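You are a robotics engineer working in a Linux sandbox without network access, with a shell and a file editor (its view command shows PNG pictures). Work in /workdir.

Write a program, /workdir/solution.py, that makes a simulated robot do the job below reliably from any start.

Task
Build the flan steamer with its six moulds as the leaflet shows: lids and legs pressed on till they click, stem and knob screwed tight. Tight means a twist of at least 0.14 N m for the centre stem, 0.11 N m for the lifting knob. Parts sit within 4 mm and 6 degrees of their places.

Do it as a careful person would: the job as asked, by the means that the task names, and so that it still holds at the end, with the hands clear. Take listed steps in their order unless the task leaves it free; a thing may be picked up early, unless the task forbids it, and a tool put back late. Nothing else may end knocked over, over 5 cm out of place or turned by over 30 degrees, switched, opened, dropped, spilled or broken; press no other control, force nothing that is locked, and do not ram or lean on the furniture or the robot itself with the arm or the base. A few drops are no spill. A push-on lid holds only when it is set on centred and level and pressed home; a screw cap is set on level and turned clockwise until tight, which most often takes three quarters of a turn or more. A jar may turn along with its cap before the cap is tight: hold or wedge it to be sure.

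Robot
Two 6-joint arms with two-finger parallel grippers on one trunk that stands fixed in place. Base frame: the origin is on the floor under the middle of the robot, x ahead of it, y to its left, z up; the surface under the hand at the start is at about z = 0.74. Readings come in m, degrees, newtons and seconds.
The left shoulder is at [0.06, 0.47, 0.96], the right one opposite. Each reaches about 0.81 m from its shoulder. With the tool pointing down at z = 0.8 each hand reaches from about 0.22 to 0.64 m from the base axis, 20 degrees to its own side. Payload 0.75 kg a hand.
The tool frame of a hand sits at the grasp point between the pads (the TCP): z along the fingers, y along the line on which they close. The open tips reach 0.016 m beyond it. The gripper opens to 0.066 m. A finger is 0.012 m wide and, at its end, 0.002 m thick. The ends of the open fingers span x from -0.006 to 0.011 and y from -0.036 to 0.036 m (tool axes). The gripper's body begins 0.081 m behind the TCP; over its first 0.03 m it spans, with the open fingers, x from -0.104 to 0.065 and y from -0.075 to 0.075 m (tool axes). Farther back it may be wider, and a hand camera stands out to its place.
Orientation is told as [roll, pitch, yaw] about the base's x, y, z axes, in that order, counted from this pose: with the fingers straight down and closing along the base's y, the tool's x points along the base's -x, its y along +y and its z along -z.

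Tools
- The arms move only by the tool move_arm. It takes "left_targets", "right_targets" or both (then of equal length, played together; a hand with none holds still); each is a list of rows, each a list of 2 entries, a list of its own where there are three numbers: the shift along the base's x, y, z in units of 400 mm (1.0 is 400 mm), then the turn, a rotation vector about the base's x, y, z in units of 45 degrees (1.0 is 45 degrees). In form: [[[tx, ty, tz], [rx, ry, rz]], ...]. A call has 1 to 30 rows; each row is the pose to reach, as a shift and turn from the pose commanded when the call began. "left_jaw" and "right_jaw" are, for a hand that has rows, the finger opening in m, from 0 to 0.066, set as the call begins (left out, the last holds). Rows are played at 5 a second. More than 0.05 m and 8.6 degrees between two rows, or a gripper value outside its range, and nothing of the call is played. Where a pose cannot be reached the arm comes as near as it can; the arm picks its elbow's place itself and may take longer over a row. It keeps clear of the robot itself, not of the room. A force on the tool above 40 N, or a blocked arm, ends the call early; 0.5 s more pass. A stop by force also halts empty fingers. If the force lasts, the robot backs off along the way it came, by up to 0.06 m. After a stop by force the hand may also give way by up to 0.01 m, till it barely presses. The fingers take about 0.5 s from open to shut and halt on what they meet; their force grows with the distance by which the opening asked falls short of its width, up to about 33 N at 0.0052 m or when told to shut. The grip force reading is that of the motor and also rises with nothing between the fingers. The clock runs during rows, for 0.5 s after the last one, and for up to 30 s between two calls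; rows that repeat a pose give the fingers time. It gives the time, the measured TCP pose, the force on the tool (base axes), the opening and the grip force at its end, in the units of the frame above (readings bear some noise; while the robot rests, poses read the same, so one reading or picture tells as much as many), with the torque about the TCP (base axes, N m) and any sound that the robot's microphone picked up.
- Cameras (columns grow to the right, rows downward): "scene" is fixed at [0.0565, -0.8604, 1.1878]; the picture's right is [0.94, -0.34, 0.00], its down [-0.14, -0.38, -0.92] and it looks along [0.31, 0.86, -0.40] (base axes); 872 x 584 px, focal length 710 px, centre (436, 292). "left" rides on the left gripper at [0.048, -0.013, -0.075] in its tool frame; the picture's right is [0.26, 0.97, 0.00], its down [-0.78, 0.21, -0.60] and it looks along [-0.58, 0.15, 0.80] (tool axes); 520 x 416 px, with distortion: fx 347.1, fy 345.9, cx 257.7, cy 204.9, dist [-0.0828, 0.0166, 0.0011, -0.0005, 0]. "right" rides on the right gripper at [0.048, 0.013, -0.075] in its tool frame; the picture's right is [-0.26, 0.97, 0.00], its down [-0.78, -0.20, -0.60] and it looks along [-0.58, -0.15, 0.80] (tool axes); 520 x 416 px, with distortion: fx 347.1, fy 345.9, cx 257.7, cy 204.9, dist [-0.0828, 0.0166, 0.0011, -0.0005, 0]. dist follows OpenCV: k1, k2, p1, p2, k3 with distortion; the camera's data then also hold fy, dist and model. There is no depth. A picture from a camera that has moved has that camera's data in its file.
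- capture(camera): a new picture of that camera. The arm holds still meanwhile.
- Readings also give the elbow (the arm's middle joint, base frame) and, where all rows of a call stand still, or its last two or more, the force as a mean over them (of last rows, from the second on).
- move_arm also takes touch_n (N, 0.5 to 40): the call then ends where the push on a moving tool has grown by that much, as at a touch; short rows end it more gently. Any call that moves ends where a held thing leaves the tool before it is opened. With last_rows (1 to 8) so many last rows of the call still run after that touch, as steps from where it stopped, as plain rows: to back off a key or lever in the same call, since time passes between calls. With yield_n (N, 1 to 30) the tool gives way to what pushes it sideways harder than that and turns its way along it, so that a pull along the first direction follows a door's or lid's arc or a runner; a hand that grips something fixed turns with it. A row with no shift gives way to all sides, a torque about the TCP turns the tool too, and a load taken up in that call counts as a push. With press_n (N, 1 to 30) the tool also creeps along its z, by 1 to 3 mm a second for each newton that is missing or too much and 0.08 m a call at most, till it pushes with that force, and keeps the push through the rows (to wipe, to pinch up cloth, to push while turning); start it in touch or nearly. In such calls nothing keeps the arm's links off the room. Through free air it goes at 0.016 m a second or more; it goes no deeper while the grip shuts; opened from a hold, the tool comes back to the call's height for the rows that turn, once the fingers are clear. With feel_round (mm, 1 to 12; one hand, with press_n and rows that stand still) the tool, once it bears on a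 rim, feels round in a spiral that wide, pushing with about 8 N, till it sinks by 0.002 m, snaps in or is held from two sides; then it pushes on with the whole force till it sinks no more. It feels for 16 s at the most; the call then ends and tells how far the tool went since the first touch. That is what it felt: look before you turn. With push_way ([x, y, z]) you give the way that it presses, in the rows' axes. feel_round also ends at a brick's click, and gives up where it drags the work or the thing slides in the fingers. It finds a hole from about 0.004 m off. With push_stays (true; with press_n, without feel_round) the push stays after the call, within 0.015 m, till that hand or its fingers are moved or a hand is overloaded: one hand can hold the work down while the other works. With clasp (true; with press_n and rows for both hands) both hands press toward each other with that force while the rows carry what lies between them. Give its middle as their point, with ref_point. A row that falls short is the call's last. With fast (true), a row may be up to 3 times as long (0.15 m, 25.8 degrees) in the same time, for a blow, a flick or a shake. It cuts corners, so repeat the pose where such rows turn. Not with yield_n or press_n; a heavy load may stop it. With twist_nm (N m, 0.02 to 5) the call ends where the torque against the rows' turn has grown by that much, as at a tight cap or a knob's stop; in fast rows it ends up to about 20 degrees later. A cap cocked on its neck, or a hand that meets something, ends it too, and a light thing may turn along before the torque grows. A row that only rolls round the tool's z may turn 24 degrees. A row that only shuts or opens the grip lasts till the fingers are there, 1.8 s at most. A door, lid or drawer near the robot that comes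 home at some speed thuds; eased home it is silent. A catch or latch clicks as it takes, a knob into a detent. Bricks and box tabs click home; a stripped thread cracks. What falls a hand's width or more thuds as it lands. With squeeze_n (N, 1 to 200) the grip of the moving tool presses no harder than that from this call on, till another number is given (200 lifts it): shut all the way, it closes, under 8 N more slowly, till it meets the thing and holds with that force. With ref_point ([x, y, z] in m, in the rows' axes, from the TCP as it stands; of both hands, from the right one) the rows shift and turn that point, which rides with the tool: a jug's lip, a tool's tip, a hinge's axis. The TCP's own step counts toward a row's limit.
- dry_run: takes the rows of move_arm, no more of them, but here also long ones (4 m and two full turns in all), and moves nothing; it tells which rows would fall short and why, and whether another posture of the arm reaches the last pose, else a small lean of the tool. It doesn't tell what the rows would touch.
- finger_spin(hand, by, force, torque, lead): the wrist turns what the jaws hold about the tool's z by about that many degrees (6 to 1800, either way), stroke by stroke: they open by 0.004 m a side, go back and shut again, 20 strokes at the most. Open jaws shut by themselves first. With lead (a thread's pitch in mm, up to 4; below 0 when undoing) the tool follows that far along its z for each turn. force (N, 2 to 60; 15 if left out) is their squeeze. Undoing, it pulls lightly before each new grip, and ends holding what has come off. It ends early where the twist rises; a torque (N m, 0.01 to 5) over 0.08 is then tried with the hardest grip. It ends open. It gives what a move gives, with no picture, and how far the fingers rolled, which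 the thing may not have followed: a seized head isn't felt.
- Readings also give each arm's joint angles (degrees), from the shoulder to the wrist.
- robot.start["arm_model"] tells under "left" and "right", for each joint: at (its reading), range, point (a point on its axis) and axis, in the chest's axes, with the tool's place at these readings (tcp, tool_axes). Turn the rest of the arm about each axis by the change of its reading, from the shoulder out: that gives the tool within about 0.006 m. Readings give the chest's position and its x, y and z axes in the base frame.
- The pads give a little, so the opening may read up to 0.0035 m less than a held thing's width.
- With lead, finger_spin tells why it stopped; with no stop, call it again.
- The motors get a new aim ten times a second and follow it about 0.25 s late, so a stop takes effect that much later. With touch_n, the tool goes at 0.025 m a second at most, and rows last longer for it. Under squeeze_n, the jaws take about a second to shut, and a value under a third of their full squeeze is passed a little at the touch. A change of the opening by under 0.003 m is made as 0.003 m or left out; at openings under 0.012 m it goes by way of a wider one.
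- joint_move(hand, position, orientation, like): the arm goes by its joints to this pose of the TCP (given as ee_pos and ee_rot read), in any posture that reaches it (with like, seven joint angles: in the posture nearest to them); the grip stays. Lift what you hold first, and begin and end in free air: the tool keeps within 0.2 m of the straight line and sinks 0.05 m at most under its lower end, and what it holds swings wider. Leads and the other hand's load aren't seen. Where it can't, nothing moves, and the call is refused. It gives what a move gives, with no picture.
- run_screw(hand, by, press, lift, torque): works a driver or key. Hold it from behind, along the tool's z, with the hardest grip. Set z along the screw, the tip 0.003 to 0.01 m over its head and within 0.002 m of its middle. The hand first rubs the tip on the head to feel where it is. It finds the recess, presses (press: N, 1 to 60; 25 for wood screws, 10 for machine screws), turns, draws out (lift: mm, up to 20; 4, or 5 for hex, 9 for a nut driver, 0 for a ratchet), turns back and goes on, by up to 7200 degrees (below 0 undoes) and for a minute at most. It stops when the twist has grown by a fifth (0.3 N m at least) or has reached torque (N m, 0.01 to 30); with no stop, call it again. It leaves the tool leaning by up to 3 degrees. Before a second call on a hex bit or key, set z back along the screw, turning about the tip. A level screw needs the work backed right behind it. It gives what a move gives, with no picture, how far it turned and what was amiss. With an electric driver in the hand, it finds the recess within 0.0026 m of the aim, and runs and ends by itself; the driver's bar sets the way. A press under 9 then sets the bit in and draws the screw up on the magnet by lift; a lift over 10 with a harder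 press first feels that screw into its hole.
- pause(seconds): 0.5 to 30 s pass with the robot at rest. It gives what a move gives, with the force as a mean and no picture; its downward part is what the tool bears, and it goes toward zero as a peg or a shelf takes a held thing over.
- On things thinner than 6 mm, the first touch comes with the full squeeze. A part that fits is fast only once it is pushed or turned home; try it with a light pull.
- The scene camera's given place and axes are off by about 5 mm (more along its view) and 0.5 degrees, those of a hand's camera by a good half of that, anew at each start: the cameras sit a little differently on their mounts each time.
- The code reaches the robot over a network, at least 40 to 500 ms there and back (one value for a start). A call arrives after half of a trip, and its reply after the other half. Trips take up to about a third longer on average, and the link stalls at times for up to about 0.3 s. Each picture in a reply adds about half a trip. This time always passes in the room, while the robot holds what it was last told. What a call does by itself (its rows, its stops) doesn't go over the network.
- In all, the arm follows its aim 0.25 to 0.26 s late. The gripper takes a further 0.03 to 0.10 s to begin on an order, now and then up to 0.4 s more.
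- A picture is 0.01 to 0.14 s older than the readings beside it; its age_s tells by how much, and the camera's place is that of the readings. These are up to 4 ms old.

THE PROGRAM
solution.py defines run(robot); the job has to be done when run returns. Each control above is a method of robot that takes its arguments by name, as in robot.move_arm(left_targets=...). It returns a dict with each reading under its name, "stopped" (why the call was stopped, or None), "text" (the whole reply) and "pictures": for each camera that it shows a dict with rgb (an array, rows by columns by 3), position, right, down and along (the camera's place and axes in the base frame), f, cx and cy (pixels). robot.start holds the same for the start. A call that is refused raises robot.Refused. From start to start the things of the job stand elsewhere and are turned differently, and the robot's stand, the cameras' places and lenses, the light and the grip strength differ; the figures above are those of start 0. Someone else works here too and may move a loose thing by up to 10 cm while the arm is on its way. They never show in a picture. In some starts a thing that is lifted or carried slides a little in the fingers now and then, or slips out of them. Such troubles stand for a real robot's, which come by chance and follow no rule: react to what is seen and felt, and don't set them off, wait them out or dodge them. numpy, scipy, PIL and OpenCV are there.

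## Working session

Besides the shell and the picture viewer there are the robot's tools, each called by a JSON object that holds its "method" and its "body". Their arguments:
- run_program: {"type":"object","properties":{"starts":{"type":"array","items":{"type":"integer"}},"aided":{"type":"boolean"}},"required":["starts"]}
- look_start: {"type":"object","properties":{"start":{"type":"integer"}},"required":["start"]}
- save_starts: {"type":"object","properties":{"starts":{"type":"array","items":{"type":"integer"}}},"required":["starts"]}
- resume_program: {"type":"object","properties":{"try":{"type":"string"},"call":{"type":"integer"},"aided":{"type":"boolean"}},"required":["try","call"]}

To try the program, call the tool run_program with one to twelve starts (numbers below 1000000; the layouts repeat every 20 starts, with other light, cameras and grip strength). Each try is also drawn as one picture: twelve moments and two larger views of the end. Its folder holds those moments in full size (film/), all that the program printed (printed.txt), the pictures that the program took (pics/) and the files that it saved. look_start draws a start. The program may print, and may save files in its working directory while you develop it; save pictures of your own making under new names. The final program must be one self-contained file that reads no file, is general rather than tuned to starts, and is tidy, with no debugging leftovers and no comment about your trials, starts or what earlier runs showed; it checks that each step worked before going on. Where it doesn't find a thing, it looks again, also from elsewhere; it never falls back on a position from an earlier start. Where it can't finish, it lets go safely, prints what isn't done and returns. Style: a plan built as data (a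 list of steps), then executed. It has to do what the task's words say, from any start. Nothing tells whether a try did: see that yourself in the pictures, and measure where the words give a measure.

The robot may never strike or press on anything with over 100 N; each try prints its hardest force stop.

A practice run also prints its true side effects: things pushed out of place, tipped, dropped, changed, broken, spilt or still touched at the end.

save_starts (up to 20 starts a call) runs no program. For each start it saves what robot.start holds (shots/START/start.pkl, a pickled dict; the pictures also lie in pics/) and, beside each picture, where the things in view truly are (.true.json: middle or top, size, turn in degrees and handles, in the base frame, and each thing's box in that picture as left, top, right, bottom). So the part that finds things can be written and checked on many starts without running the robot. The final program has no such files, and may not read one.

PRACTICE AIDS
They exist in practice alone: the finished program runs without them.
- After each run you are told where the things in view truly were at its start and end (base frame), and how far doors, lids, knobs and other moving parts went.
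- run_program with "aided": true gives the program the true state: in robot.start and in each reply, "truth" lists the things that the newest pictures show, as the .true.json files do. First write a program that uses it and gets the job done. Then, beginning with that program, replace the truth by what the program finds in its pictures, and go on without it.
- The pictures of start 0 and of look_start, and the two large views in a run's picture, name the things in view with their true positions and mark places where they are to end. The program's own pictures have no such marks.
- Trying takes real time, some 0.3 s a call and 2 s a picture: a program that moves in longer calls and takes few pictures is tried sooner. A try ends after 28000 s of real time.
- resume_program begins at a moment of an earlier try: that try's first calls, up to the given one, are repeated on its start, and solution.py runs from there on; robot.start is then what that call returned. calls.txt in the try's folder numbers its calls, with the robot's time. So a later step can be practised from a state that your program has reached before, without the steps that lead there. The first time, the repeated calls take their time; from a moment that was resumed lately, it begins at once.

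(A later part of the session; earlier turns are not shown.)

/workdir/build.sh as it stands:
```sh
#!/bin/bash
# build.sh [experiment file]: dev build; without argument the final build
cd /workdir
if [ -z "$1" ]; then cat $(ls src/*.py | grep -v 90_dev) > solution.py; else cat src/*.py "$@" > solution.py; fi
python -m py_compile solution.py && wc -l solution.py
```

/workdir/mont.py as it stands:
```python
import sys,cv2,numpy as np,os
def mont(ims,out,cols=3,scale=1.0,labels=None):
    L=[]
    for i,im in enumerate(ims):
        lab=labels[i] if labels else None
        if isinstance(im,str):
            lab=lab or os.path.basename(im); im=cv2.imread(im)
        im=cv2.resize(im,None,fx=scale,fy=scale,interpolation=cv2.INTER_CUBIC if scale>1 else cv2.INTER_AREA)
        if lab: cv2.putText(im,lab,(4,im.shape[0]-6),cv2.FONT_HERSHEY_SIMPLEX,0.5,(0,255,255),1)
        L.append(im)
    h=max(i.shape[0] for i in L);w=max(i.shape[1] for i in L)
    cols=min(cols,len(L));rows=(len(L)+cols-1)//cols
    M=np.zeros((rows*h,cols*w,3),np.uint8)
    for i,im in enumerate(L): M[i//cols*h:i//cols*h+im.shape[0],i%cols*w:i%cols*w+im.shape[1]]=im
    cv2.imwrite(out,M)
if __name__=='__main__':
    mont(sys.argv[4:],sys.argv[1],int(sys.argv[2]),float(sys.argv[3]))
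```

{"method": "run_program", "body": {"starts": [146,147,148,149,150,151,152,153,154,155,156,157]}}

```text
start 146: the program ran to its end; ended at 1256 s after 647 calls; force stops 0; side effects: none; picture: runs/066_start146/film.png
truly, at the start (base frame, m): steamer base middle [0.536, 0.0, 0.753], turned -102.0 degrees; pudding mould middle [0.753, 0.394, 0.761], turned -83.0 degrees; pudding mould middle [0.567, 0.353, 0.765], turned -8.0 degrees; pudding mould middle [0.683, 0.305, 0.761], turned 76.0 degrees; pudding mould middle [0.449, 0.276, 0.765], turned 80.0 degrees; pudding mould middle [0.464, 0.475, 0.761], turned -110.0 degrees; pudding mould middle [0.49, 0.178, 0.765], turned -76.0 degrees; steamer shelf middle [0.54, -0.205, 0.756], turned -90.0 degrees; mould lid middle [0.373, 0.387, 0.755], turned -90.0 degrees; mould lid middle [0.373, 0.295, 0.755], turned -90.0 degrees; mould lid middle [0.373, 0.203, 0.755], turned -90.0 degrees; mould lid middle [0.373, -0.163, 0.755], turned -90.0 degrees; mould lid middle [0.373, -0.255, 0.755], turned -90.0 degrees; mould lid middle [0.351, -0.361, 0.755], turned 127.0 degrees; shelf leg middle [0.595, -0.323, 0.782], turned -90.0 degrees; shelf leg middle [0.56, -0.367, 0.782], turned -90.0 degrees
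truly, at the end (base frame, m): steamer base middle [0.36, -0.021, 0.753], turned -91.0 degrees; pudding mould middle [0.308, -0.02, 0.845], turned -138.0 degrees; pudding mould middle [0.385, -0.066, 0.845], turned -64.0 degrees; pudding mould middle [0.387, 0.024, 0.845], turned 12.0 degrees; pudding mould middle [0.388, 0.024, 0.774], turned 45.0 degrees; pudding mould middle [0.385, -0.066, 0.774], turned -172.0 degrees; pudding mould middle [0.309, -0.019, 0.774], turned -115.0 degrees; steamer shelf middle [0.359, -0.021, 0.833], turned -91.0 degrees; mould lid middle [0.388, 0.024, 0.8], turned -138.0 degrees; mould lid middle [0.309, -0.019, 0.8], turned -121.0 degrees; mould lid middle [0.387, 0.024, 0.871], turned -92.0 degrees; mould lid middle [0.308, -0.02, 0.871], turned 58.0 degrees; mould lid middle [0.385, -0.066, 0.871], turned -61.0 degrees; mould lid middle [0.385, -0.066, 0.8], turned -174.0 degrees; shelf leg middle [0.325, -0.079, 0.792], turned -46.0 degrees; shelf leg middle [0.429, -0.022, 0.792], turned 74.0 degrees
put_on leg: a knob is not where it was
The steamer is built.

start 147: the program ran to its end; ended at 1097 s after 597 calls; force stops 0; side effects: none; picture: runs/066_start147/film.png
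truly, at the start (base frame, m): steamer base middle [0.446, -0.019, 0.753], turned -84.0 degrees; pudding mould middle [0.475, 0.335, 0.765], turned -90.0 degrees; pudding mould middle [0.475, 0.245, 0.765], turned -90.0 degrees; pudding mould middle [0.475, 0.155, 0.765], turned -90.0 degrees; pudding mould middle [0.38, 0.359, 0.765], turned -110.0 degrees; pudding mould middle [0.55, 0.421, 0.761], turned 92.0 degrees; pudding mould middle [0.372, 0.135, 0.765], turned -62.0 degrees; steamer shelf middle [0.439, -0.255, 0.756], turned -90.0 degrees; mould lid middle [0.273, 0.337, 0.755], turned -90.0 degrees; mould lid middle [0.273, 0.245, 0.755], turned -90.0 degrees; mould lid middle [0.273, 0.153, 0.755], turned -90.0 degrees; mould lid middle [0.268, -0.222, 0.755], turned 100.0 degrees; mould lid middle [0.273, -0.305, 0.755], turned -90.0 degrees; mould lid middle [0.273, -0.397, 0.755], turned -90.0 degrees; shelf leg middle [0.495, -0.373, 0.782], turned -90.0 degrees; shelf leg middle [0.46, -0.417, 0.782], turned -90.0 degrees
truly, at the end (base frame, m): steamer base middle [0.298, -0.017, 0.753], turned -91.0 degrees; pudding mould middle [0.247, -0.016, 0.774], turned -135.0 degrees; pudding mould middle [0.323, -0.061, 0.845], turned -131.0 degrees; pudding mould middle [0.325, 0.028, 0.845], turned -178.0 degrees; pudding mould middle [0.324, -0.062, 0.774], turned -167.0 degrees; pudding mould middle [0.246, -0.015, 0.845], turned 68.0 degrees; pudding mould middle [0.325, 0.028, 0.774], turned -88.0 degrees; steamer shelf middle [0.298, -0.016, 0.833], turned -91.0 degrees; mould lid middle [0.325, 0.028, 0.8], turned -123.0 degrees; mould lid middle [0.325, 0.028, 0.871], turned -92.0 degrees; mould lid middle [0.246, -0.015, 0.871], turned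 -152.0 degrees; mould lid middle [0.323, -0.061, 0.871], turned 143.0 degrees; mould lid middle [0.247, -0.016, 0.8], turned -47.0 degrees; mould lid middle [0.324, -0.062, 0.8], turned -121.0 degrees; shelf leg middle [0.263, -0.075, 0.792], turned -46.0 degrees; shelf leg middle [0.366, -0.018, 0.792], turned -58.0 degrees
put_on mould: a mould is not where it was
The steamer is built.

start 148: the program ran to its end; ended at 1117 s after 635 calls; force stops 0; side effects: none; picture: runs/066_start148/film.png
truly, at the start (base frame, m): steamer base middle [0.516, 0.094, 0.753], turned -86.0 degrees; pudding mould middle [0.598, 0.426, 0.765], turned -160.0 degrees; pudding mould middle [0.663, 0.334, 0.761], turned 100.0 degrees; pudding mould middle [0.604, 0.248, 0.765], turned -19.0 degrees; pudding mould middle [0.512, 0.358, 0.765], turned 37.0 degrees; pudding mould middle [0.43, 0.518, 0.761], turned -91.0 degrees; pudding mould middle [0.449, 0.227, 0.765], turned 11.0 degrees; steamer shelf middle [0.54, -0.155, 0.756], turned -90.0 degrees; mould lid middle [0.373, 0.437, 0.755], turned -90.0 degrees; mould lid middle [0.414, 0.355, 0.755], turned 12.0 degrees; mould lid middle [0.373, 0.253, 0.755], turned -90.0 degrees; mould lid middle [0.373, -0.113, 0.755], turned -90.0 degrees; mould lid middle [0.373, -0.205, 0.755], turned -90.0 degrees; mould lid middle [0.369, -0.383, 0.751], turned 103.0 degrees; shelf leg middle [0.595, -0.273, 0.782], turned -90.0 degrees; shelf leg middle [0.56, -0.317, 0.782], turned -90.0 degrees
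truly, at the end (base frame, m): steamer base middle [0.358, 0.025, 0.753], turned -93.0 degrees; pudding mould middle [0.383, -0.021, 0.845], turned 119.0 degrees; pudding mould middle [0.307, 0.029, 0.845], turned 51.0 degrees; pudding mould middle [0.387, 0.069, 0.845], turned -101.0 degrees; pudding mould middle [0.307, 0.028, 0.774], turned -20.0 degrees; pudding mould middle [0.382, -0.021, 0.774], turned -163.0 degrees; pudding mould middle [0.387, 0.069, 0.774], turned -13.0 degrees; steamer shelf middle [0.358, 0.026, 0.833], turned -93.0 degrees; mould lid middle [0.387, 0.069, 0.8], turned -138.0 degrees; mould lid middle [0.307, 0.028, 0.8], turned -36.0 degrees; mould lid middle [0.387, 0.069, 0.871], turned -108.0 degrees; mould lid middle [0.307, 0.029, 0.871], turned 147.0 degrees; mould lid middle [0.383, -0.021, 0.871], turned -78.0 degrees; mould lid middle [0.382, -0.021, 0.8], turned 56.0 degrees; shelf leg middle [0.321, -0.032, 0.792], turned -62.0 degrees; shelf leg middle [0.328, 0.086, 0.792], turned 162.0 degrees
The steamer is built.

start 149: the program ran to its end; ended at 1131 s after 659 calls; force stops 0; side effects: none; picture: runs/066_start149/film.png
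truly, at the start (base frame, m): steamer base middle [0.45, -0.028, 0.753], turned -114.0 degrees; pudding mould middle [0.53, 0.358, 0.765], turned -173.0 degrees; pudding mould middle [0.712, 0.222, 0.761], turned -180.0 degrees; pudding mould middle [0.532, 0.252, 0.765], turned -94.0 degrees; pudding mould middle [0.316, 0.42, 0.761], turned 104.0 degrees; pudding mould middle [0.453, 0.222, 0.765], turned 87.0 degrees; pudding mould middle [0.457, 0.124, 0.765], turned -65.0 degrees; steamer shelf middle [0.489, -0.255, 0.756], turned -90.0 degrees; mould lid middle [0.418, 0.32, 0.755], turned 11.0 degrees; mould lid middle [0.312, 0.242, 0.755], turned -90.0 degrees; mould lid middle [0.312, 0.15, 0.755], turned -90.0 degrees; mould lid middle [0.323, -0.213, 0.755], turned -90.0 degrees; mould lid middle [0.29, -0.484, 0.751], turned -88.0 degrees; mould lid middle [0.317, -0.299, 0.755], turned -154.0 degrees; shelf leg middle [0.545, -0.373, 0.782], turned -90.0 degrees; shelf leg middle [0.51, -0.417, 0.782], turned -90.0 degrees
truly, at the end (base frame, m): steamer base middle [0.3, -0.027, 0.753], turned -91.0 degrees; pudding mould middle [0.327, 0.018, 0.774], turned 132.0 degrees; pudding mould middle [0.327, 0.019, 0.845], turned 116.0 degrees; pudding mould middle [0.326, -0.072, 0.845], turned -144.0 degrees; pudding mould middle [0.326, -0.072, 0.774], turned 51.0 degrees; pudding mould middle [0.249, -0.026, 0.774], turned 64.0 degrees; pudding mould middle [0.248, -0.026, 0.845], turned -56.0 degrees; steamer shelf middle [0.3, -0.026, 0.833], turned -91.0 degrees; mould lid middle [0.327, 0.019, 0.871], turned -34.0 degrees; mould lid middle [0.327, 0.018, 0.8], turned -92.0 degrees; mould lid middle [0.248, -0.026, 0.871], turned -136.0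 degrees; mould lid middle [0.326, -0.072, 0.871], turned -76.0 degrees; mould lid middle [0.326, -0.072, 0.8], turned -12.0 degrees; mould lid middle [0.249, -0.026, 0.8], turned -126.0 degrees; shelf leg middle [0.266, -0.085, 0.792], turned -45.0 degrees; shelf leg middle [0.369, -0.027, 0.792], turned -45.0 degrees
Stopped: not in place any more: knob. Not done: inspect steamer

start 150: the program ran to its end; ended at 1082 s after 624 calls; force stops 0; side effects: none; picture: runs/066_start150/film.png
truly, at the start (base frame, m): steamer base middle [0.432, -0.038, 0.753], turned -114.0 degrees; pudding mould middle [0.589, 0.33, 0.761], turned 114.0 degrees; pudding mould middle [0.473, 0.275, 0.765], turned -145.0 degrees; pudding mould middle [0.475, 0.126, 0.765], turned -165.0 degrees; pudding mould middle [0.398, 0.426, 0.761], turned -121.0 degrees; pudding mould middle [0.376, 0.275, 0.765], turned -157.0 degrees; pudding mould middle [0.356, 0.146, 0.765], turned 134.0 degrees; steamer shelf middle [0.439, -0.255, 0.756], turned -90.0 degrees; mould lid middle [0.265, 0.266, 0.755], turned -121.0 degrees; mould lid middle [0.296, 0.425, 0.751], turned -166.0 degrees; mould lid middle [0.273, 0.153, 0.755], turned -90.0 degrees; mould lid middle [0.273, -0.213, 0.755], turned -90.0 degrees; mould lid middle [0.273, -0.305, 0.755], turned -90.0 degrees; mould lid middle [0.288, -0.481, 0.751], turned -95.0 degrees; shelf leg middle [0.495, -0.373, 0.782], turned -90.0 degrees; shelf leg middle [0.46, -0.417, 0.782], turned -90.0 degrees
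truly, at the end (base frame, m): steamer base middle [0.299, -0.022, 0.753], turned -90.0 degrees; pudding mould middle [0.325, 0.024, 0.845], turned 17.0 degrees; pudding mould middle [0.325, -0.066, 0.845], turned 176.0 degrees; pudding mould middle [0.248, -0.021, 0.845], turned -158.0 degrees; pudding mould middle [0.326, -0.066, 0.774], turned -169.0 degrees; pudding mould middle [0.248, -0.021, 0.774], turned 174.0 degrees; pudding mould middle [0.326, 0.023, 0.774], turned 113.0 degrees; steamer shelf middle [0.299, -0.021, 0.833], turned -90.0 degrees; mould lid middle [0.325, 0.024, 0.871], turned -165.0 degrees; mould lid middle [0.326, 0.023, 0.8], turned -167.0 degrees; mould lid middle [0.248, -0.021, 0.871], turned -150.0 degrees; mould lid middle [0.325, -0.066, 0.871], turned -105.0 degrees; mould lid middle [0.248, -0.021, 0.8], turned -60.0 degrees; mould lid middle [0.326, -0.066, 0.8], turned 11.0 degrees; shelf leg middle [0.266, -0.081, 0.792], turned -44.0 degrees; shelf leg middle [0.368, -0.022, 0.792], turned -30.0 degrees
The steamer is built.

start 151: the program ran to its end; ended at 1258 s after 668 calls; force stops 0; side effects: none; picture: runs/066_start151/film.png
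truly, at the start (base frame, m): steamer base middle [0.505, -0.011, 0.753], turned -79.0 degrees; pudding mould middle [0.5, 0.332, 0.765], turned 98.0 degrees; pudding mould middle [0.61, 0.25, 0.761], turned -128.0 degrees; pudding mould middle [0.555, 0.143, 0.765], turned -48.0 degrees; pudding mould middle [0.425, 0.335, 0.765], turned -90.0 degrees; pudding mould middle [0.418, 0.213, 0.765], turned 139.0 degrees; pudding mould middle [0.434, 0.131, 0.765], turned 96.0 degrees; steamer shelf middle [0.489, -0.255, 0.756], turned -90.0 degrees; mould lid middle [0.367, 0.42, 0.751], turned -147.0 degrees; mould lid middle [0.323, 0.245, 0.755], turned -90.0 degrees; mould lid middle [0.323, 0.153, 0.755], turned -90.0 degrees; mould lid middle [0.323, -0.213, 0.755], turned -90.0 degrees; mould lid middle [0.31, -0.305, 0.755], turned -44.0 degrees; mould lid middle [0.323, -0.397, 0.755], turned -90.0 degrees; shelf leg middle [0.545, -0.373, 0.782], turned -90.0 degrees; shelf leg middle [0.51, -0.417, 0.782], turned -90.0 degrees
truly, at the end (base frame, m): steamer base middle [0.311, -0.023, 0.753], turned -89.0 degrees; pudding mould middle [0.337, 0.023, 0.774], turned 48.0 degrees; pudding mould middle [0.259, -0.023, 0.845], turned -149.0 degrees; pudding mould middle [0.336, 0.023, 0.845], turned -115.0 degrees; pudding mould middle [0.338, -0.067, 0.774], turned -142.0 degrees; pudding mould middle [0.26, -0.023, 0.774], turned 79.0 degrees; pudding mould middle [0.337, -0.067, 0.845], turned 69.0 degrees; steamer shelf middle [0.31, -0.023, 0.833], turned -89.0 degrees; mould lid middle [0.337, 0.023, 0.8], turned 168.0 degrees; mould lid middle [0.336, 0.023, 0.871], turned -105.0 degrees; mould lid middle [0.259, -0.023, 0.871], turned -149.0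 degrees; mould lid middle [0.337, -0.067, 0.871], turned -74.0 degrees; mould lid middle [0.26, -0.023, 0.8], turned -14.0 degrees; mould lid middle [0.338, -0.067, 0.8], turned -134.0 degrees; shelf leg middle [0.278, -0.082, 0.792], turned -44.0 degrees; shelf leg middle [0.277, 0.036, 0.792], turned -39.0 degrees
put_on lid: a lid is not between the fingers
put_on lid: a lid is not where it was
The steamer is built.

start 152: the program ran to its end; ended at 1255 s after 652 calls; force stops 0; side effects: none; picture: runs/066_start152/film.png
truly, at the start (base frame, m): steamer base middle [0.412, -0.071, 0.753], turned -96.0 degrees; pudding mould middle [0.475, 0.285, 0.765], turned -90.0 degrees; pudding mould middle [0.567, 0.168, 0.761], turned -8.0 degrees; pudding mould middle [0.462, 0.155, 0.765], turned -93.0 degrees; pudding mould middle [0.372, 0.295, 0.765], turned -15.0 degrees; pudding mould middle [0.498, 0.376, 0.761], turned 47.0 degrees; pudding mould middle [0.375, 0.105, 0.765], turned -90.0 degrees; steamer shelf middle [0.439, -0.305, 0.756], turned -90.0 degrees; mould lid middle [0.273, 0.287, 0.755], turned -90.0 degrees; mould lid middle [0.273, 0.195, 0.755], turned -90.0 degrees; mould lid middle [0.273, 0.103, 0.755], turned -90.0 degrees; mould lid middle [0.273, -0.263, 0.755], turned -90.0 degrees; mould lid middle [0.251, -0.356, 0.755], turned 157.0 degrees; mould lid middle [0.273, -0.447, 0.755], turned -90.0 degrees; shelf leg middle [0.495, -0.423, 0.782], turned -90.0 degrees; shelf leg middle [0.46, -0.467, 0.782], turned -90.0 degrees
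truly, at the end (base frame, m): steamer base middle [0.301, -0.049, 0.753], turned -90.0 degrees; pudding mould middle [0.328, -0.004, 0.774], turned -145.0 degrees; pudding mould middle [0.327, -0.004, 0.845], turned -74.0 degrees; pudding mould middle [0.249, -0.049, 0.845], turned -103.0 degrees; pudding mould middle [0.328, -0.094, 0.774], turned -51.0 degrees; pudding mould middle [0.25, -0.048, 0.774], turned 1.0 degrees; pudding mould middle [0.327, -0.094, 0.845], turned -108.0 degrees; steamer shelf middle [0.301, -0.049, 0.833], turned -90.0 degrees; mould lid middle [0.328, -0.004, 0.8], turned -136.0 degrees; mould lid middle [0.327, -0.004, 0.871], turned -75.0 degrees; mould lid middle [0.249, -0.049, 0.871], turned 165.0 degrees; mould lid middle [0.327, -0.094, 0.871], turned -60.0 degrees; mould lid middle [0.25, -0.048, 0.8], turned -143.0 degrees; mould lid middle [0.328, -0.094, 0.8], turned -119.0 degrees; shelf leg middle [0.267, -0.107, 0.792], turned -31.0 degrees; shelf leg middle [0.37, -0.049, 0.792], turned -43.0 degrees
The steamer is built.

start 153: the program ran to its end; ended at 1096 s after 647 calls; force stops 0; side effects: none; picture: runs/066_start153/film.png
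truly, at the start (base frame, m): steamer base middle [0.484, -0.045, 0.753], turned -108.0 degrees; pudding mould middle [0.619, 0.371, 0.761], turned 106.0 degrees; pudding mould middle [0.506, 0.305, 0.765], turned 25.0 degrees; pudding mould middle [0.537, 0.153, 0.765], turned -70.0 degrees; pudding mould middle [0.425, 0.335, 0.765], turned -90.0 degrees; pudding mould middle [0.41, 0.426, 0.761], turned -171.0 degrees; pudding mould middle [0.441, 0.143, 0.765], turned -71.0 degrees; steamer shelf middle [0.489, -0.255, 0.756], turned -90.0 degrees; mould lid middle [0.338, 0.335, 0.755], turned -102.0 degrees; mould lid middle [0.356, 0.235, 0.755], turned 178.0 degrees; mould lid middle [0.323, 0.153, 0.755], turned -90.0 degrees; mould lid middle [0.3, -0.22, 0.755], turned 16.0 degrees; mould lid middle [0.323, -0.305, 0.755], turned -90.0 degrees; mould lid middle [0.323, -0.397, 0.755], turned -90.0 degrees; shelf leg middle [0.545, -0.373, 0.782], turned -90.0 degrees; shelf leg middle [0.51, -0.417, 0.782], turned -90.0 degrees
truly, at the end (base frame, m): steamer base middle [0.305, -0.024, 0.753], turned -89.0 degrees; pudding mould middle [0.253, -0.024, 0.845], turned 85.0 degrees; pudding mould middle [0.331, 0.022, 0.774], turned -8.0 degrees; pudding mould middle [0.33, 0.022, 0.845], turned -115.0 degrees; pudding mould middle [0.254, -0.025, 0.774], turned -143.0 degrees; pudding mould middle [0.332, -0.068, 0.774], turned 134.0 degrees; pudding mould middle [0.332, -0.068, 0.845], turned -93.0 degrees; steamer shelf middle [0.305, -0.023, 0.833], turned -89.0 degrees; mould lid middle [0.331, 0.022, 0.8], turned -132.0 degrees; mould lid middle [0.33, 0.022, 0.871], turned 165.0 degrees; mould lid middle [0.253, -0.024, 0.871], turned -148.0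 degrees; mould lid middle [0.332, -0.068, 0.871], turned 46.0 degrees; mould lid middle [0.254, -0.025, 0.8], turned -44.0 degrees; mould lid middle [0.332, -0.068, 0.8], turned -103.0 degrees; shelf leg middle [0.273, -0.083, 0.792], turned -44.0 degrees; shelf leg middle [0.374, -0.023, 0.792], turned -44.0 degrees
put_on lid: a lid is not where it was
The steamer is built.

start 154: the program ran to its end; ended at 1137 s after 668 calls; force stops 0; side effects: none; picture: runs/066_start154/film.png
truly, at the start (base frame, m): steamer base middle [0.481, -0.032, 0.753], turned -71.0 degrees; pudding mould middle [0.64, 0.376, 0.761], turned 129.0 degrees; pudding mould middle [0.711, 0.244, 0.761], turned -165.0 degrees; pudding mould middle [0.517, 0.163, 0.765], turned -87.0 degrees; pudding mould middle [0.394, 0.416, 0.761], turned 112.0 degrees; pudding mould middle [0.445, 0.331, 0.765], turned 165.0 degrees; pudding mould middle [0.417, 0.158, 0.765], turned -87.0 degrees; steamer shelf middle [0.49, -0.255, 0.756], turned -90.0 degrees; mould lid middle [0.306, 0.335, 0.755], turned -87.0 degrees; mould lid middle [0.371, 0.236, 0.755], turned -91.0 degrees; mould lid middle [0.315, 0.151, 0.755], turned -87.0 degrees; mould lid middle [0.325, -0.223, 0.755], turned 95.0 degrees; mould lid middle [0.323, -0.305, 0.755], turned -90.0 degrees; mould lid middle [0.349, -0.507, 0.751], turned -119.0 degrees; shelf leg middle [0.545, -0.373, 0.782], turned -90.0 degrees; shelf leg middle [0.51, -0.417, 0.782], turned -90.0 degrees
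truly, at the end (base frame, m): steamer base middle [0.297, -0.025, 0.753], turned -95.0 degrees; pudding mould middle [0.245, -0.02, 0.845], turned 99.0 degrees; pudding mould middle [0.327, 0.018, 0.845], turned 125.0 degrees; pudding mould middle [0.319, -0.073, 0.845], turned -132.0 degrees; pudding mould middle [0.32, -0.072, 0.774], turned 56.0 degrees; pudding mould middle [0.327, 0.018, 0.774], turned 119.0 degrees; pudding mould middle [0.246, -0.021, 0.774], turned -100.0 degrees; steamer shelf middle [0.297, -0.025, 0.833], turned -95.0 degrees; mould lid middle [0.327, 0.018, 0.8], turned -107.0 degrees; mould lid middle [0.327, 0.018, 0.871], turned -111.0 degrees; mould lid middle [0.245, -0.02, 0.871], turned -137.0 degrees; mould lid middle [0.319, -0.073, 0.871], turned 120.0 degrees; mould lid middle [0.246, -0.021, 0.8], turned -66.0 degrees; mould lid middle [0.32, -0.072, 0.8], turned 28.0 degrees; shelf leg middle [0.366, -0.031, 0.792], turned -35.0 degrees; shelf leg middle [0.269, 0.036, 0.792], turned -124.0 degrees
put_on lid: a lid is not where it was
The steamer is built.

start 155: the program ran to its end; ended at 1372 s after 668 calls; force stops 0; side effects: none; picture: runs/066_start155/film.png
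truly, at the start (base frame, m): steamer base middle [0.506, -0.032, 0.753], turned -119.0 degrees; pudding mould middle [0.553, 0.334, 0.765], turned -138.0 degrees; pudding mould middle [0.554, 0.243, 0.765], turned -105.0 degrees; pudding mould middle [0.525, 0.155, 0.765], turned -90.0 degrees; pudding mould middle [0.531, 0.427, 0.761], turned 7.0 degrees; pudding mould middle [0.435, 0.417, 0.761], turned 31.0 degrees; pudding mould middle [0.425, 0.155, 0.765], turned -90.0 degrees; steamer shelf middle [0.489, -0.255, 0.756], turned -90.0 degrees; mould lid middle [0.311, 0.329, 0.755], turned 29.0 degrees; mould lid middle [0.451, 0.255, 0.755], turned 25.0 degrees; mould lid middle [0.323, 0.153, 0.755], turned -90.0 degrees; mould lid middle [0.356, -0.219, 0.755], turned 79.0 degrees; mould lid middle [0.309, -0.328, 0.755], turned -13.0 degrees; mould lid middle [0.323, -0.483, 0.751], turned 7.0 degrees; shelf leg middle [0.545, -0.373, 0.782], turned -90.0 degrees; shelf leg middle [0.51, -0.417, 0.782], turned -90.0 degrees
truly, at the end (base frame, m): steamer base middle [0.305, -0.025, 0.753], turned -91.0 degrees; pudding mould middle [0.33, -0.071, 0.845], turned 167.0 degrees; pudding mould middle [0.253, -0.024, 0.845], turned -110.0 degrees; pudding mould middle [0.332, 0.02, 0.845], turned -155.0 degrees; pudding mould middle [0.253, -0.024, 0.774], turned -56.0 degrees; pudding mould middle [0.33, -0.07, 0.774], turned -23.0 degrees; pudding mould middle [0.332, 0.02, 0.774], turned -115.0 degrees; steamer shelf middle [0.305, -0.025, 0.833], turned -91.0 degrees; mould lid middle [0.332, 0.02, 0.8], turned 13.0 degrees; mould lid middle [0.253, -0.024, 0.871], turned -22.0 degrees; mould lid middle [0.332, 0.02, 0.871], turned -136.0 degrees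; mould lid middle [0.33, -0.071, 0.871], turned 94.0 degrees; mould lid middle [0.253, -0.024, 0.8], turned 16.0 degrees; shelf leg middle [0.27, -0.083, 0.792], turned -46.0 degrees; shelf leg middle [0.373, -0.026, 0.792], turned -60.0 degrees; shelf leg middle [0.273, 0.034, 0.792], turned -135.0 degrees
The steamer is built.

start 156: the program ran to its end; ended at 1274 s after 668 calls; force stops 0; side effects: none; picture: runs/066_start156/film.png
truly, at the start (base frame, m): steamer base middle [0.553, -0.052, 0.753], turned -85.0 degrees; pudding mould middle [0.663, 0.284, 0.761], turned 102.0 degrees; pudding mould middle [0.575, 0.195, 0.765], turned -90.0 degrees; pudding mould middle [0.575, 0.105, 0.765], turned -90.0 degrees; pudding mould middle [0.322, 0.372, 0.761], turned -113.0 degrees; pudding mould middle [0.495, 0.235, 0.765], turned -26.0 degrees; pudding mould middle [0.457, 0.08, 0.765], turned 71.0 degrees; steamer shelf middle [0.539, -0.305, 0.756], turned -90.0 degrees; mould lid middle [0.373, 0.287, 0.755], turned -90.0 degrees; mould lid middle [0.373, 0.195, 0.755], turned -90.0 degrees; mould lid middle [0.373, 0.103, 0.755], turned -90.0 degrees; mould lid middle [0.373, -0.263, 0.755], turned -90.0 degrees; mould lid middle [0.373, -0.355, 0.755], turned -90.0 degrees; mould lid middle [0.373, -0.447, 0.755], turned -90.0 degrees; shelf leg middle [0.595, -0.423, 0.782], turned -90.0 degrees; shelf leg middle [0.56, -0.467, 0.782], turned -90.0 degrees
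truly, at the end (base frame, m): steamer base middle [0.361, -0.047, 0.753], turned -90.0 degrees; pudding mould middle [0.387, -0.003, 0.845], turned 35.0 degrees; pudding mould middle [0.387, -0.092, 0.845], turned -126.0 degrees; pudding mould middle [0.309, -0.047, 0.845], turned -122.0 degrees; pudding mould middle [0.386, -0.092, 0.774], turned 99.0 degrees; pudding mould middle [0.388, -0.003, 0.774], turned -65.0 degrees; pudding mould middle [0.309, -0.046, 0.774], turned 41.0 degrees; steamer shelf middle [0.36, -0.047, 0.833], turned -91.0 degrees; mould lid middle [0.388, -0.003, 0.8], turned -106.0 degrees; mould lid middle [0.387, -0.003, 0.871], turned -105.0 degrees; mould lid middle [0.309, -0.047, 0.871], turned 0.0 degrees; mould lid middle [0.387, -0.092, 0.871], turned -75.0 degrees; mould lid middle [0.309, -0.046, 0.8], turned -45.0 degrees; mould lid middle [0.387, -0.092, 0.8], turned -119.0 degrees; shelf leg middle [0.327, -0.106, 0.792], turned -30.0 degrees; shelf leg middle [0.328, 0.012, 0.792], turned -30.0 degrees
set_up base: a base is not between the fingers
set_up base: a base is not where it was
The steamer is built.

start 157: the program ran to its end; ended at 1444 s after 672 calls; force stops 0; side effects: none; picture: runs/066_start157/film.png
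truly, at the start (base frame, m): steamer base middle [0.508, 0.052, 0.753], turned -101.0 degrees; pudding mould middle [0.699, 0.422, 0.761], turned -97.0 degrees; pudding mould middle [0.697, 0.339, 0.761], turned 0.0 degrees; pudding mould middle [0.588, 0.256, 0.765], turned 15.0 degrees; pudding mould middle [0.325, 0.524, 0.761], turned -105.0 degrees; pudding mould middle [0.456, 0.343, 0.765], turned -89.0 degrees; pudding mould middle [0.457, 0.253, 0.765], turned -89.0 degrees; steamer shelf middle [0.54, -0.155, 0.756], turned -90.0 degrees; mould lid middle [0.341, 0.387, 0.755], turned -98.0 degrees; mould lid middle [0.487, 0.433, 0.755], turned 120.0 degrees; mould lid middle [0.355, 0.25, 0.755], turned -89.0 degrees; mould lid middle [0.389, -0.118, 0.755], turned 75.0 degrees; mould lid middle [0.389, -0.208, 0.755], turned -178.0 degrees; mould lid middle [0.373, -0.297, 0.755], turned -90.0 degrees; shelf leg middle [0.595, -0.273, 0.782], turned -90.0 degrees; shelf leg middle [0.56, -0.317, 0.782], turned -90.0 degrees
truly, at the end (base frame, m): steamer base middle [0.358, 0.027, 0.753], turned -88.0 degrees; pudding mould middle [0.383, 0.073, 0.845], turned -164.0 degrees; pudding mould middle [0.307, 0.025, 0.845], turned -41.0 degrees; pudding mould middle [0.386, -0.017, 0.845], turned -23.0 degrees; pudding mould middle [0.386, -0.017, 0.774], turned -167.0 degrees; pudding mould middle [0.307, 0.025, 0.774], turned -121.0 degrees; steamer shelf middle [0.358, 0.027, 0.833], turned -88.0 degrees; mould lid middle [0.382, 0.073, 0.8], turned -141.0 degrees; mould lid middle [0.383, 0.073, 0.871], turned 92.0 degrees; mould lid middle [0.307, 0.025, 0.8], turned -102.0 degrees; mould lid middle [0.307, 0.025, 0.871], turned 168.0 degrees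; mould lid middle [0.386, -0.017, 0.871], turned -162.0 degrees; mould lid middle [0.386, -0.017, 0.8], turned -117.0 degrees; shelf leg middle [0.327, -0.033, 0.792], turned -65.0 degrees; shelf leg middle [0.322, 0.085, 0.792], turned 168.0 degrees; shelf leg middle [0.427, 0.03, 0.792], turned 92.0 degrees
The steamer is built.
```

```bash
cd /workdir; python mont.py tmp/a.png 3 0.9 $(ls runs/066_start149/pics/*.png | sort -t/ -k4 -n | tail -6); tail -22 runs/066_start149/calls.txt | tr '\n' ';'
```

```text
638 1086.7 s move_arm;639 1087.9 s move_arm;640 1094.1 s move_arm;641 1095.0 s joint_move;642 1096.2 s move_arm;643 1097.4 s move_arm;644 1098.6 s move_arm;645 1099.8 s move_arm;646 1101.0 s move_arm;647 1102.2 s move_arm;648 1103.4 s move_arm;649 1104.6 s move_arm;650 1105.6 s move_arm;651 1107.6 s move_arm;652 1113.5 s move_arm;653 1114.3 s move_arm;654 1114.3 s capture;655 1118.6 s move_arm;656 1118.7 s capture;657 1125.0 s move_arm;658 1125.1 s capture;659 1130.8 s move_arm;
```

View /workdir/tmp/a.png

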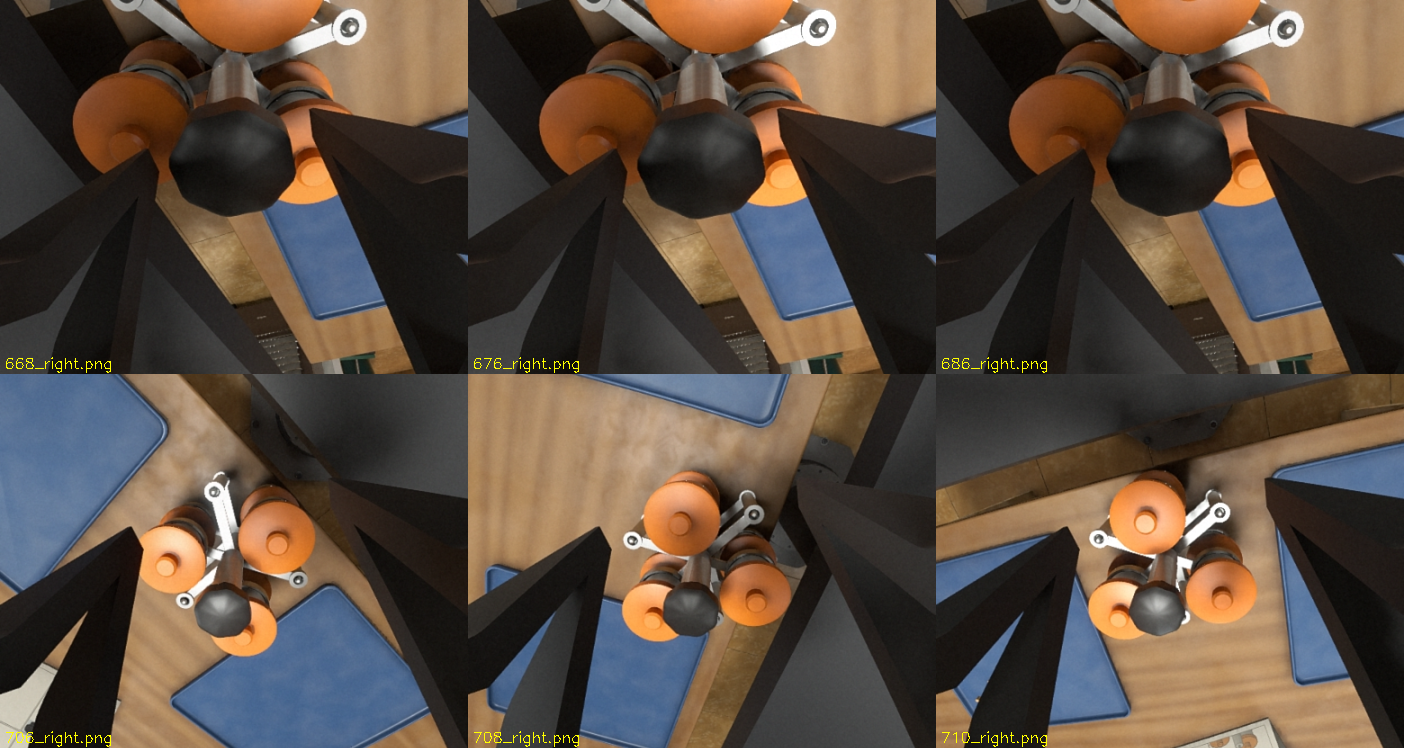

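```bash
cd /workdir; python - <<'E'
import cv2
im=cv2.imread('runs/066_start149/film.png');print(im.shape)
h=im.shape[0];cv2.imwrite('tmp/a.png',im[int(h*.55):])
E
ls runs/066_start149/pics | tail -4; cat runs/066_start149/pics/710_right.json | head -c 600
```

```text
(1000, 1280, 3)
708_right.json
708_right.png
710_right.json
710_right.png
{"position": [0.1928, 0.0218, 1.1059], "right": [0.2488, 0.9669, -0.0564], "down": [0.8949, -0.2071, 0.3953], "along": [0.3705, -0.1488, -0.9169], "f": 347.1, "cx": 257.7, "cy": 204.9, "fy": 345.9, "dist": [-0.0828, 0.0166, 0.0011, -0.0005, 0], "model": "radial", "age_s": 0.025}
```

View /workdir/tmp/a.png

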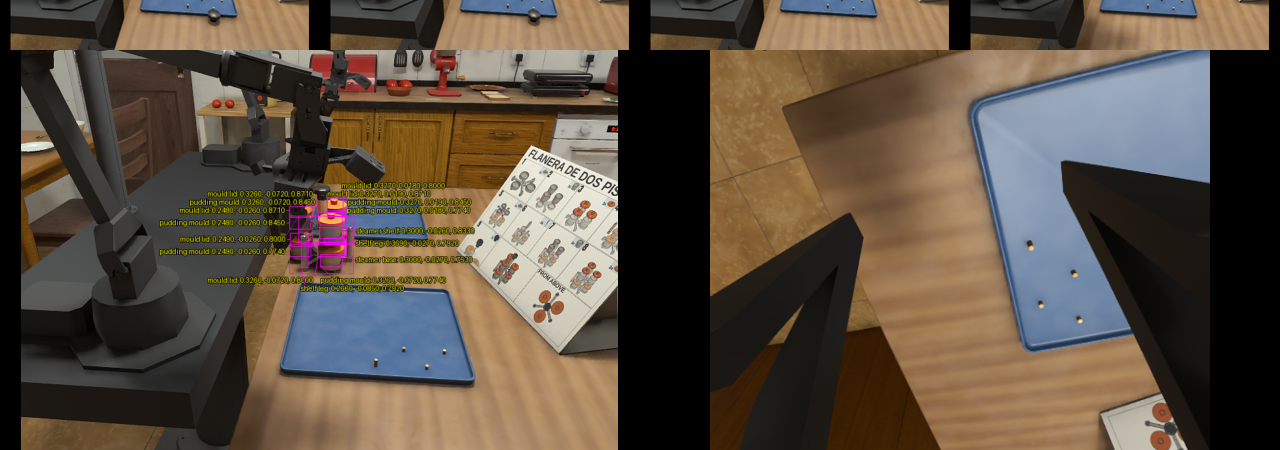

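```bash
cd /workdir; python - <<'E'
for s in range(146,158):
    L=[l.split() for l in open(f'runs/066_start{s}/calls.txt')]
    t=[0]+[float(l[1]) for l in L];out=''
    for i,l in enumerate(L[-110:],len(L)-110):
        d=t[i+1]-t[i]
        out+={'capture':'c','joint_move':'J'}.get(l[3],'R' if d>5.2 else '.')
    print(s,out)
E
cat > solution.py <<'E'
def run(robot):
    r = robot.capture(camera="right")
    for t in r.get("truth", []):
        if "knob" in t["name"] or "stem" in t["name"]: print(t)
    print([t["name"][:9] for t in r.get("truth", [])], r["right_ee_pos"], r["right_grip_width"])
E
```

```text
146 R.Jc.cRc.......R.c.c...RJc.cRc...cRc.....R..c...R..c.....R..c....R..c.....R..c....R..c....RJ..........R.c.cRcR
147 .RJc.cRc.........c.c..RJc.c.Rc...cRc....R..c.....R..c....R..c.....R..c.....R..c...R..c....RJ..........R.c.cRcR
148 ......R..c.c...Jc.c....RRc...cRR.c....R..c....R..c.....R..c....R..c...R..c.....R..c....RJ.............R.c.cRcR
149 ............c.c....RJc.cRc...cRc......R..c....R..c....R..c......R..c....R..c.....R..c.....RJ..........R.c.cRcR
150 .............c.c...Jc.c.Rc...cRc....R..c....R..c.....R..c.....R..c.........R..c.....R..c...RJ.........R.c.cRcR
151 ....R..c.c..RJc.c....Rc...cRc....R..c.....R..c.....R..c...R..c.......R..c....R..c.........RJ.........R.c.c.cR.
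152 .RR.c.c...RJc.c......Rc...cRc......R..c......R..c....R..c....R..c.....R..c.........R..c....RJ.........R.c.cRcR
153 .Rc..........c.c...Jc.c..Rc...cRc....R..c.......R..c....R..c.......R..c....R..c....R..c....RJ.........R.c.cRcR
154 ..........c.c.....Jc.cRc...cRc....R..c.........R..c......R..c....R..c....R..c....R..c......RJ.........R.c.cRcR
155 .Rc...........R..c.c...Jc.c.Rc...cRc......R..c.....R..c.....R..c...R..c....R..c...R..c...RJ...........R.c.cRcR
156 R...c.c..RJc.c...Rc...cRc....R..c....R..c......R..c......R..c......R..c.....R..c......RJ.............R.c.c.cR.
157 .......R.c.c..RJc.cRRc...cRR.c.......R..c.....R..c......R..c........R..c...R..c....R..c...RJ.........R..c.cRcR
```

{"method": "resume_program", "body": {"try": "066_start149", "call": 650, "aided": true}}

```text
start 149: the program crashed; ended at 1106 s after 1 calls; force stops 0; side effects: none; picture: runs/067_start149/film.png
truly, at the start (base frame, m): steamer base middle [0.45, -0.028, 0.753], turned -114.0 degrees; pudding mould middle [0.53, 0.358, 0.765], turned -173.0 degrees; pudding mould middle [0.712, 0.222, 0.761], turned -180.0 degrees; pudding mould middle [0.532, 0.252, 0.765], turned -94.0 degrees; pudding mould middle [0.316, 0.42, 0.761], turned 104.0 degrees; pudding mould middle [0.453, 0.222, 0.765], turned 87.0 degrees; pudding mould middle [0.457, 0.124, 0.765], turned -65.0 degrees; steamer shelf middle [0.489, -0.255, 0.756], turned -90.0 degrees; mould lid middle [0.418, 0.32, 0.755], turned 11.0 degrees; mould lid middle [0.312, 0.242, 0.755], turned -90.0 degrees; mould lid middle [0.312, 0.15, 0.755], turned -90.0 degrees; mould lid middle [0.323, -0.213, 0.755], turned -90.0 degrees; mould lid middle [0.29, -0.484, 0.751], turned -88.0 degrees;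 mould lid middle [0.317, -0.299, 0.755], turned -154.0 degrees; shelf leg middle [0.545, -0.373, 0.782], turned -90.0 degrees; shelf leg middle [0.51, -0.417, 0.782], turned -90.0 degrees
truly, at the end (base frame, m): steamer base middle [0.3, -0.027, 0.753], turned -91.0 degrees; pudding mould middle [0.327, 0.018, 0.774], turned 132.0 degrees; pudding mould middle [0.327, 0.019, 0.845], turned 116.0 degrees; pudding mould middle [0.326, -0.072, 0.845], turned -144.0 degrees; pudding mould middle [0.326, -0.072, 0.774], turned 51.0 degrees; pudding mould middle [0.249, -0.026, 0.774], turned 64.0 degrees; pudding mould middle [0.248, -0.026, 0.845], turned -56.0 degrees; steamer shelf middle [0.3, -0.026, 0.833], turned -91.0 degrees; mould lid middle [0.327, 0.019, 0.871], turned -34.0 degrees; mould lid middle [0.327, 0.018, 0.8], turned -92.0 degrees; mould lid middle [0.248, -0.026, 0.871], turned -136.0 degrees; mould lid middle [0.326, -0.072, 0.871], turned -76.0 degrees; mould lid middle [0.326, -0.072, 0.8], turned -12.0 degrees; mould lid middle [0.249, -0.026, 0.8], turned -126.0 degrees; shelf leg middle [0.266, -0.085, 0.792], turned -45.0 degrees; shelf leg middle [0.369, -0.027, 0.792], turned -45.0 degrees
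Traceback (most recent call last):
  File "solution.py", line 5, in run
    print([t["name"][:9] for t in r.get("truth", [])], r["right_ee_pos"], r["right_grip_width"])
                                                       ~^^^^^^^^^^^^^^^^
KeyError: 'right_ee_pos'
```

```bash
cd /workdir; cat > solution.py <<'E'
def run(robot):
    s = robot.start
    print(s["right_ee_pos"], s["right_moment"], s["right_grip_width"])
    robot.move_arm(right_targets=[[[0, 0, 0], [0, 0, 0]]] * 3, right_jaw=0.06)
    for k in range(3):
        r = robot.capture(camera="right")
        print(len(r.get("truth", [])), [{k: t[k] for k in ("name", "centre", "yaw")} for t in r.get("truth", []) if "knob" in t["name"] or "stem" in t["name"]])
        robot.move_arm(right_targets=[[[0, 0, 0.05], [0, 0, 0]]] * 2)
E
```

```text
(no output)
```

{"method": "resume_program", "body": {"try": "066_start149", "call": 650, "aided": true}}

```text
start 149: the program ran to its end; ended at 1110 s after 7 calls; force stops 0; side effects: none; picture: runs/068_start149/film.png
truly, at the start (base frame, m): steamer base middle [0.45, -0.028, 0.753], turned -114.0 degrees; pudding mould middle [0.53, 0.358, 0.765], turned -173.0 degrees; pudding mould middle [0.712, 0.222, 0.761], turned -180.0 degrees; pudding mould middle [0.532, 0.252, 0.765], turned -94.0 degrees; pudding mould middle [0.316, 0.42, 0.761], turned 104.0 degrees; pudding mould middle [0.453, 0.222, 0.765], turned 87.0 degrees; pudding mould middle [0.457, 0.124, 0.765], turned -65.0 degrees; steamer shelf middle [0.489, -0.255, 0.756], turned -90.0 degrees; mould lid middle [0.418, 0.32, 0.755], turned 11.0 degrees; mould lid middle [0.312, 0.242, 0.755], turned -90.0 degrees; mould lid middle [0.312, 0.15, 0.755], turned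 -90.0 degrees; mould lid middle [0.323, -0.213, 0.755], turned -90.0 degrees; mould lid middle [0.29, -0.484, 0.751], turned -88.0 degrees; mould lid middle [0.317, -0.299, 0.755], turned -154.0 degrees; shelf leg middle [0.545, -0.373, 0.782], turned -90.0 degrees; shelf leg middle [0.51, -0.417, 0.782], turned -90.0 degrees
truly, at the end (base frame, m): steamer base middle [0.3, -0.027, 0.753], turned -91.0 degrees; pudding mould middle [0.327, 0.018, 0.774], turned 132.0 degrees; pudding mould middle [0.327, 0.019, 0.845], turned 116.0 degrees; pudding mould middle [0.326, -0.072, 0.845], turned -144.0 degrees; pudding mould middle [0.326, -0.072, 0.774], turned 51.0 degrees; pudding mould middle [0.249, -0.026, 0.774], turned 64.0 degrees; pudding mould middle [0.248, -0.026, 0.845], turned -56.0 degrees; steamer shelf middle [0.3, -0.026, 0.833], turned -91.0 degrees; mould lid middle [0.327, 0.019, 0.871], turned -34.0 degrees; mould lid middle [0.327, 0.018, 0.8], turned -92.0 degrees; mould lid middle [0.248, -0.026, 0.871], turned -136.0 degrees; mould lid middle [0.326, -0.072, 0.871], turned -76.0 degrees; mould lid middle [0.326, -0.072, 0.8], turned -12.0 degrees; mould lid middle [0.249, -0.026, 0.8], turned -126.0 degrees; shelf leg middle [0.266, -0.085, 0.792], turned -45.0 degrees; shelf leg middle [0.369, -0.027, 0.792], turned -45.0 degrees
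[0.2991, -0.0232, 0.93] [0.03, 0.03, 0.02] 0.0536
16 []
16 []
16 []
```

```bash
cd /workdir; ./build.sh >/dev/null; sed -n '/^class View/,/def project_edges/p' src/30_vision.py | head -52; sed -n '/^def spread/,/^class Part/p' src/30_vision.py
```

```text
class View:
    """One picture, with its lens, its edge maps and the node that carries the camera."""

    def __init__(self, picture, camera, opening):
        self.camera = camera
        self.reading = picture_pose(picture) @ inverse(camera.local)
        self.rgb = np.asarray(picture["rgb"])
        self.focal = np.array([picture["f"], picture.get("fy", picture["f"])])
        self.centre = np.array([picture["cx"], picture["cy"]])
        self.dist = np.array(picture.get("dist", np.zeros(5)))
        levels = np.sqrt(cv2.GaussianBlur(self.rgb.astype(np.float32), (0, 0), 0.7) + 12) * 22
        gx, gy = cv2.Scharr(levels, -1, 1, 0) / 32, cv2.Scharr(levels, -1, 0, 1) / 32
        self.tensor = np.dstack([(gx * gx).sum(2), (gx * gy).sum(2), (gy * gy).sum(2)])
        self.floor = max(3.0, 1.6 * np.sqrt(np.median(self.tensor[..., 0] + self.tensor[..., 2])))
        self.clear = np.pad(np.ones(np.subtract(self.rgb.shape[:2], 6), np.float32), 3)
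        self.opening = opening

    def recalled(self):
        """Sets the arm's reading to the one that it had for this picture."""
        self.camera.parent.read(self.reading)
        return self

    def project(self, points, pose=None):
        pose = self.camera.pose() if pose is None else pose
        local = (points - pose[:3, 3]) @ pose[:3, :3]
        depth = np.maximum(local[..., 2], MM)
        x, y = np.clip(local[..., 0] / depth, -1.6, 1.6), np.clip(local[..., 1] / depth, -1.6, 1.6)
        k1, k2, p1, p2 = self.dist[:4]
        r2 = x * x + y * y
        radial = 1 + r2 * (k1 + r2 * k2)
        return np.stack([x * radial + 2 * p1 * x * y + p2 * (r2 + 2 * x * x),
                         y * radial + p1 * (r2 + 2 * y * y) + 2 * p2 * x * y], -1) * self.focal + self.centre

    def shows(self, points):
        """Which points are in the picture and not behind a finger."""
        uv = self.project(points)
        between_pads = np.abs(apply(inverse(self.camera.parent.pose()), points)[:, 1]) < self.opening / 2 + 2 * MM
        inside = ((uv > 3) & (uv < np.subtract(self.rgb.shape[1::-1], 4))).all(1)
        return np.where(between_pads, inside, sample(self.clear, uv) > 0.99)

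    def project_edges(self, points, tangents, pose=None):
def spread(across, along, tip, turn):
    """Sigmas of a pose in its own axes, from mm and degrees."""
    return np.array([across * MM, across * MM, along * MM, tip * DEG, tip * DEG, turn * DEG])


class Node:
    """A frame that stands in the room or rides on another one."""

    def __init__(self, belief, parent, local, sigmas):
        self.belief, self.parent, self.local = belief, parent, local
        self.span = belief.add(sigmas)

    def relative(self):
        return self.local @ small_move(self.belief.x[self.span])

    def pose(self):
        return self.parent.pose() @ self.relative() if self.parent else self.relative()

    def place(self):
        return self.pose()[:3, 3]

    def jacobian(self):
        j = self.parent.jacobian() if self.parent else np.zeros((6, len(self.belief.x)))
        j[:, self.span] = twists(self.pose())
        return j

    def put(self, parent, local, sigmas):
        self.parent, self.local = parent, local
        self.belief.fade(self.span, 0.0, sigmas)

    def loosen(self, sigmas, about=None):
        """Adds doubt along and about the axes of a frame; left out, those of the room at the node's place."""
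        mix = twists(inverse(self.pose()) @ (frame(self.place()) if about is None else about))
        self.belief.cov[self.span, self.span] += mix * np.square(sigmas) @ mix.T


class Part(Node):
```

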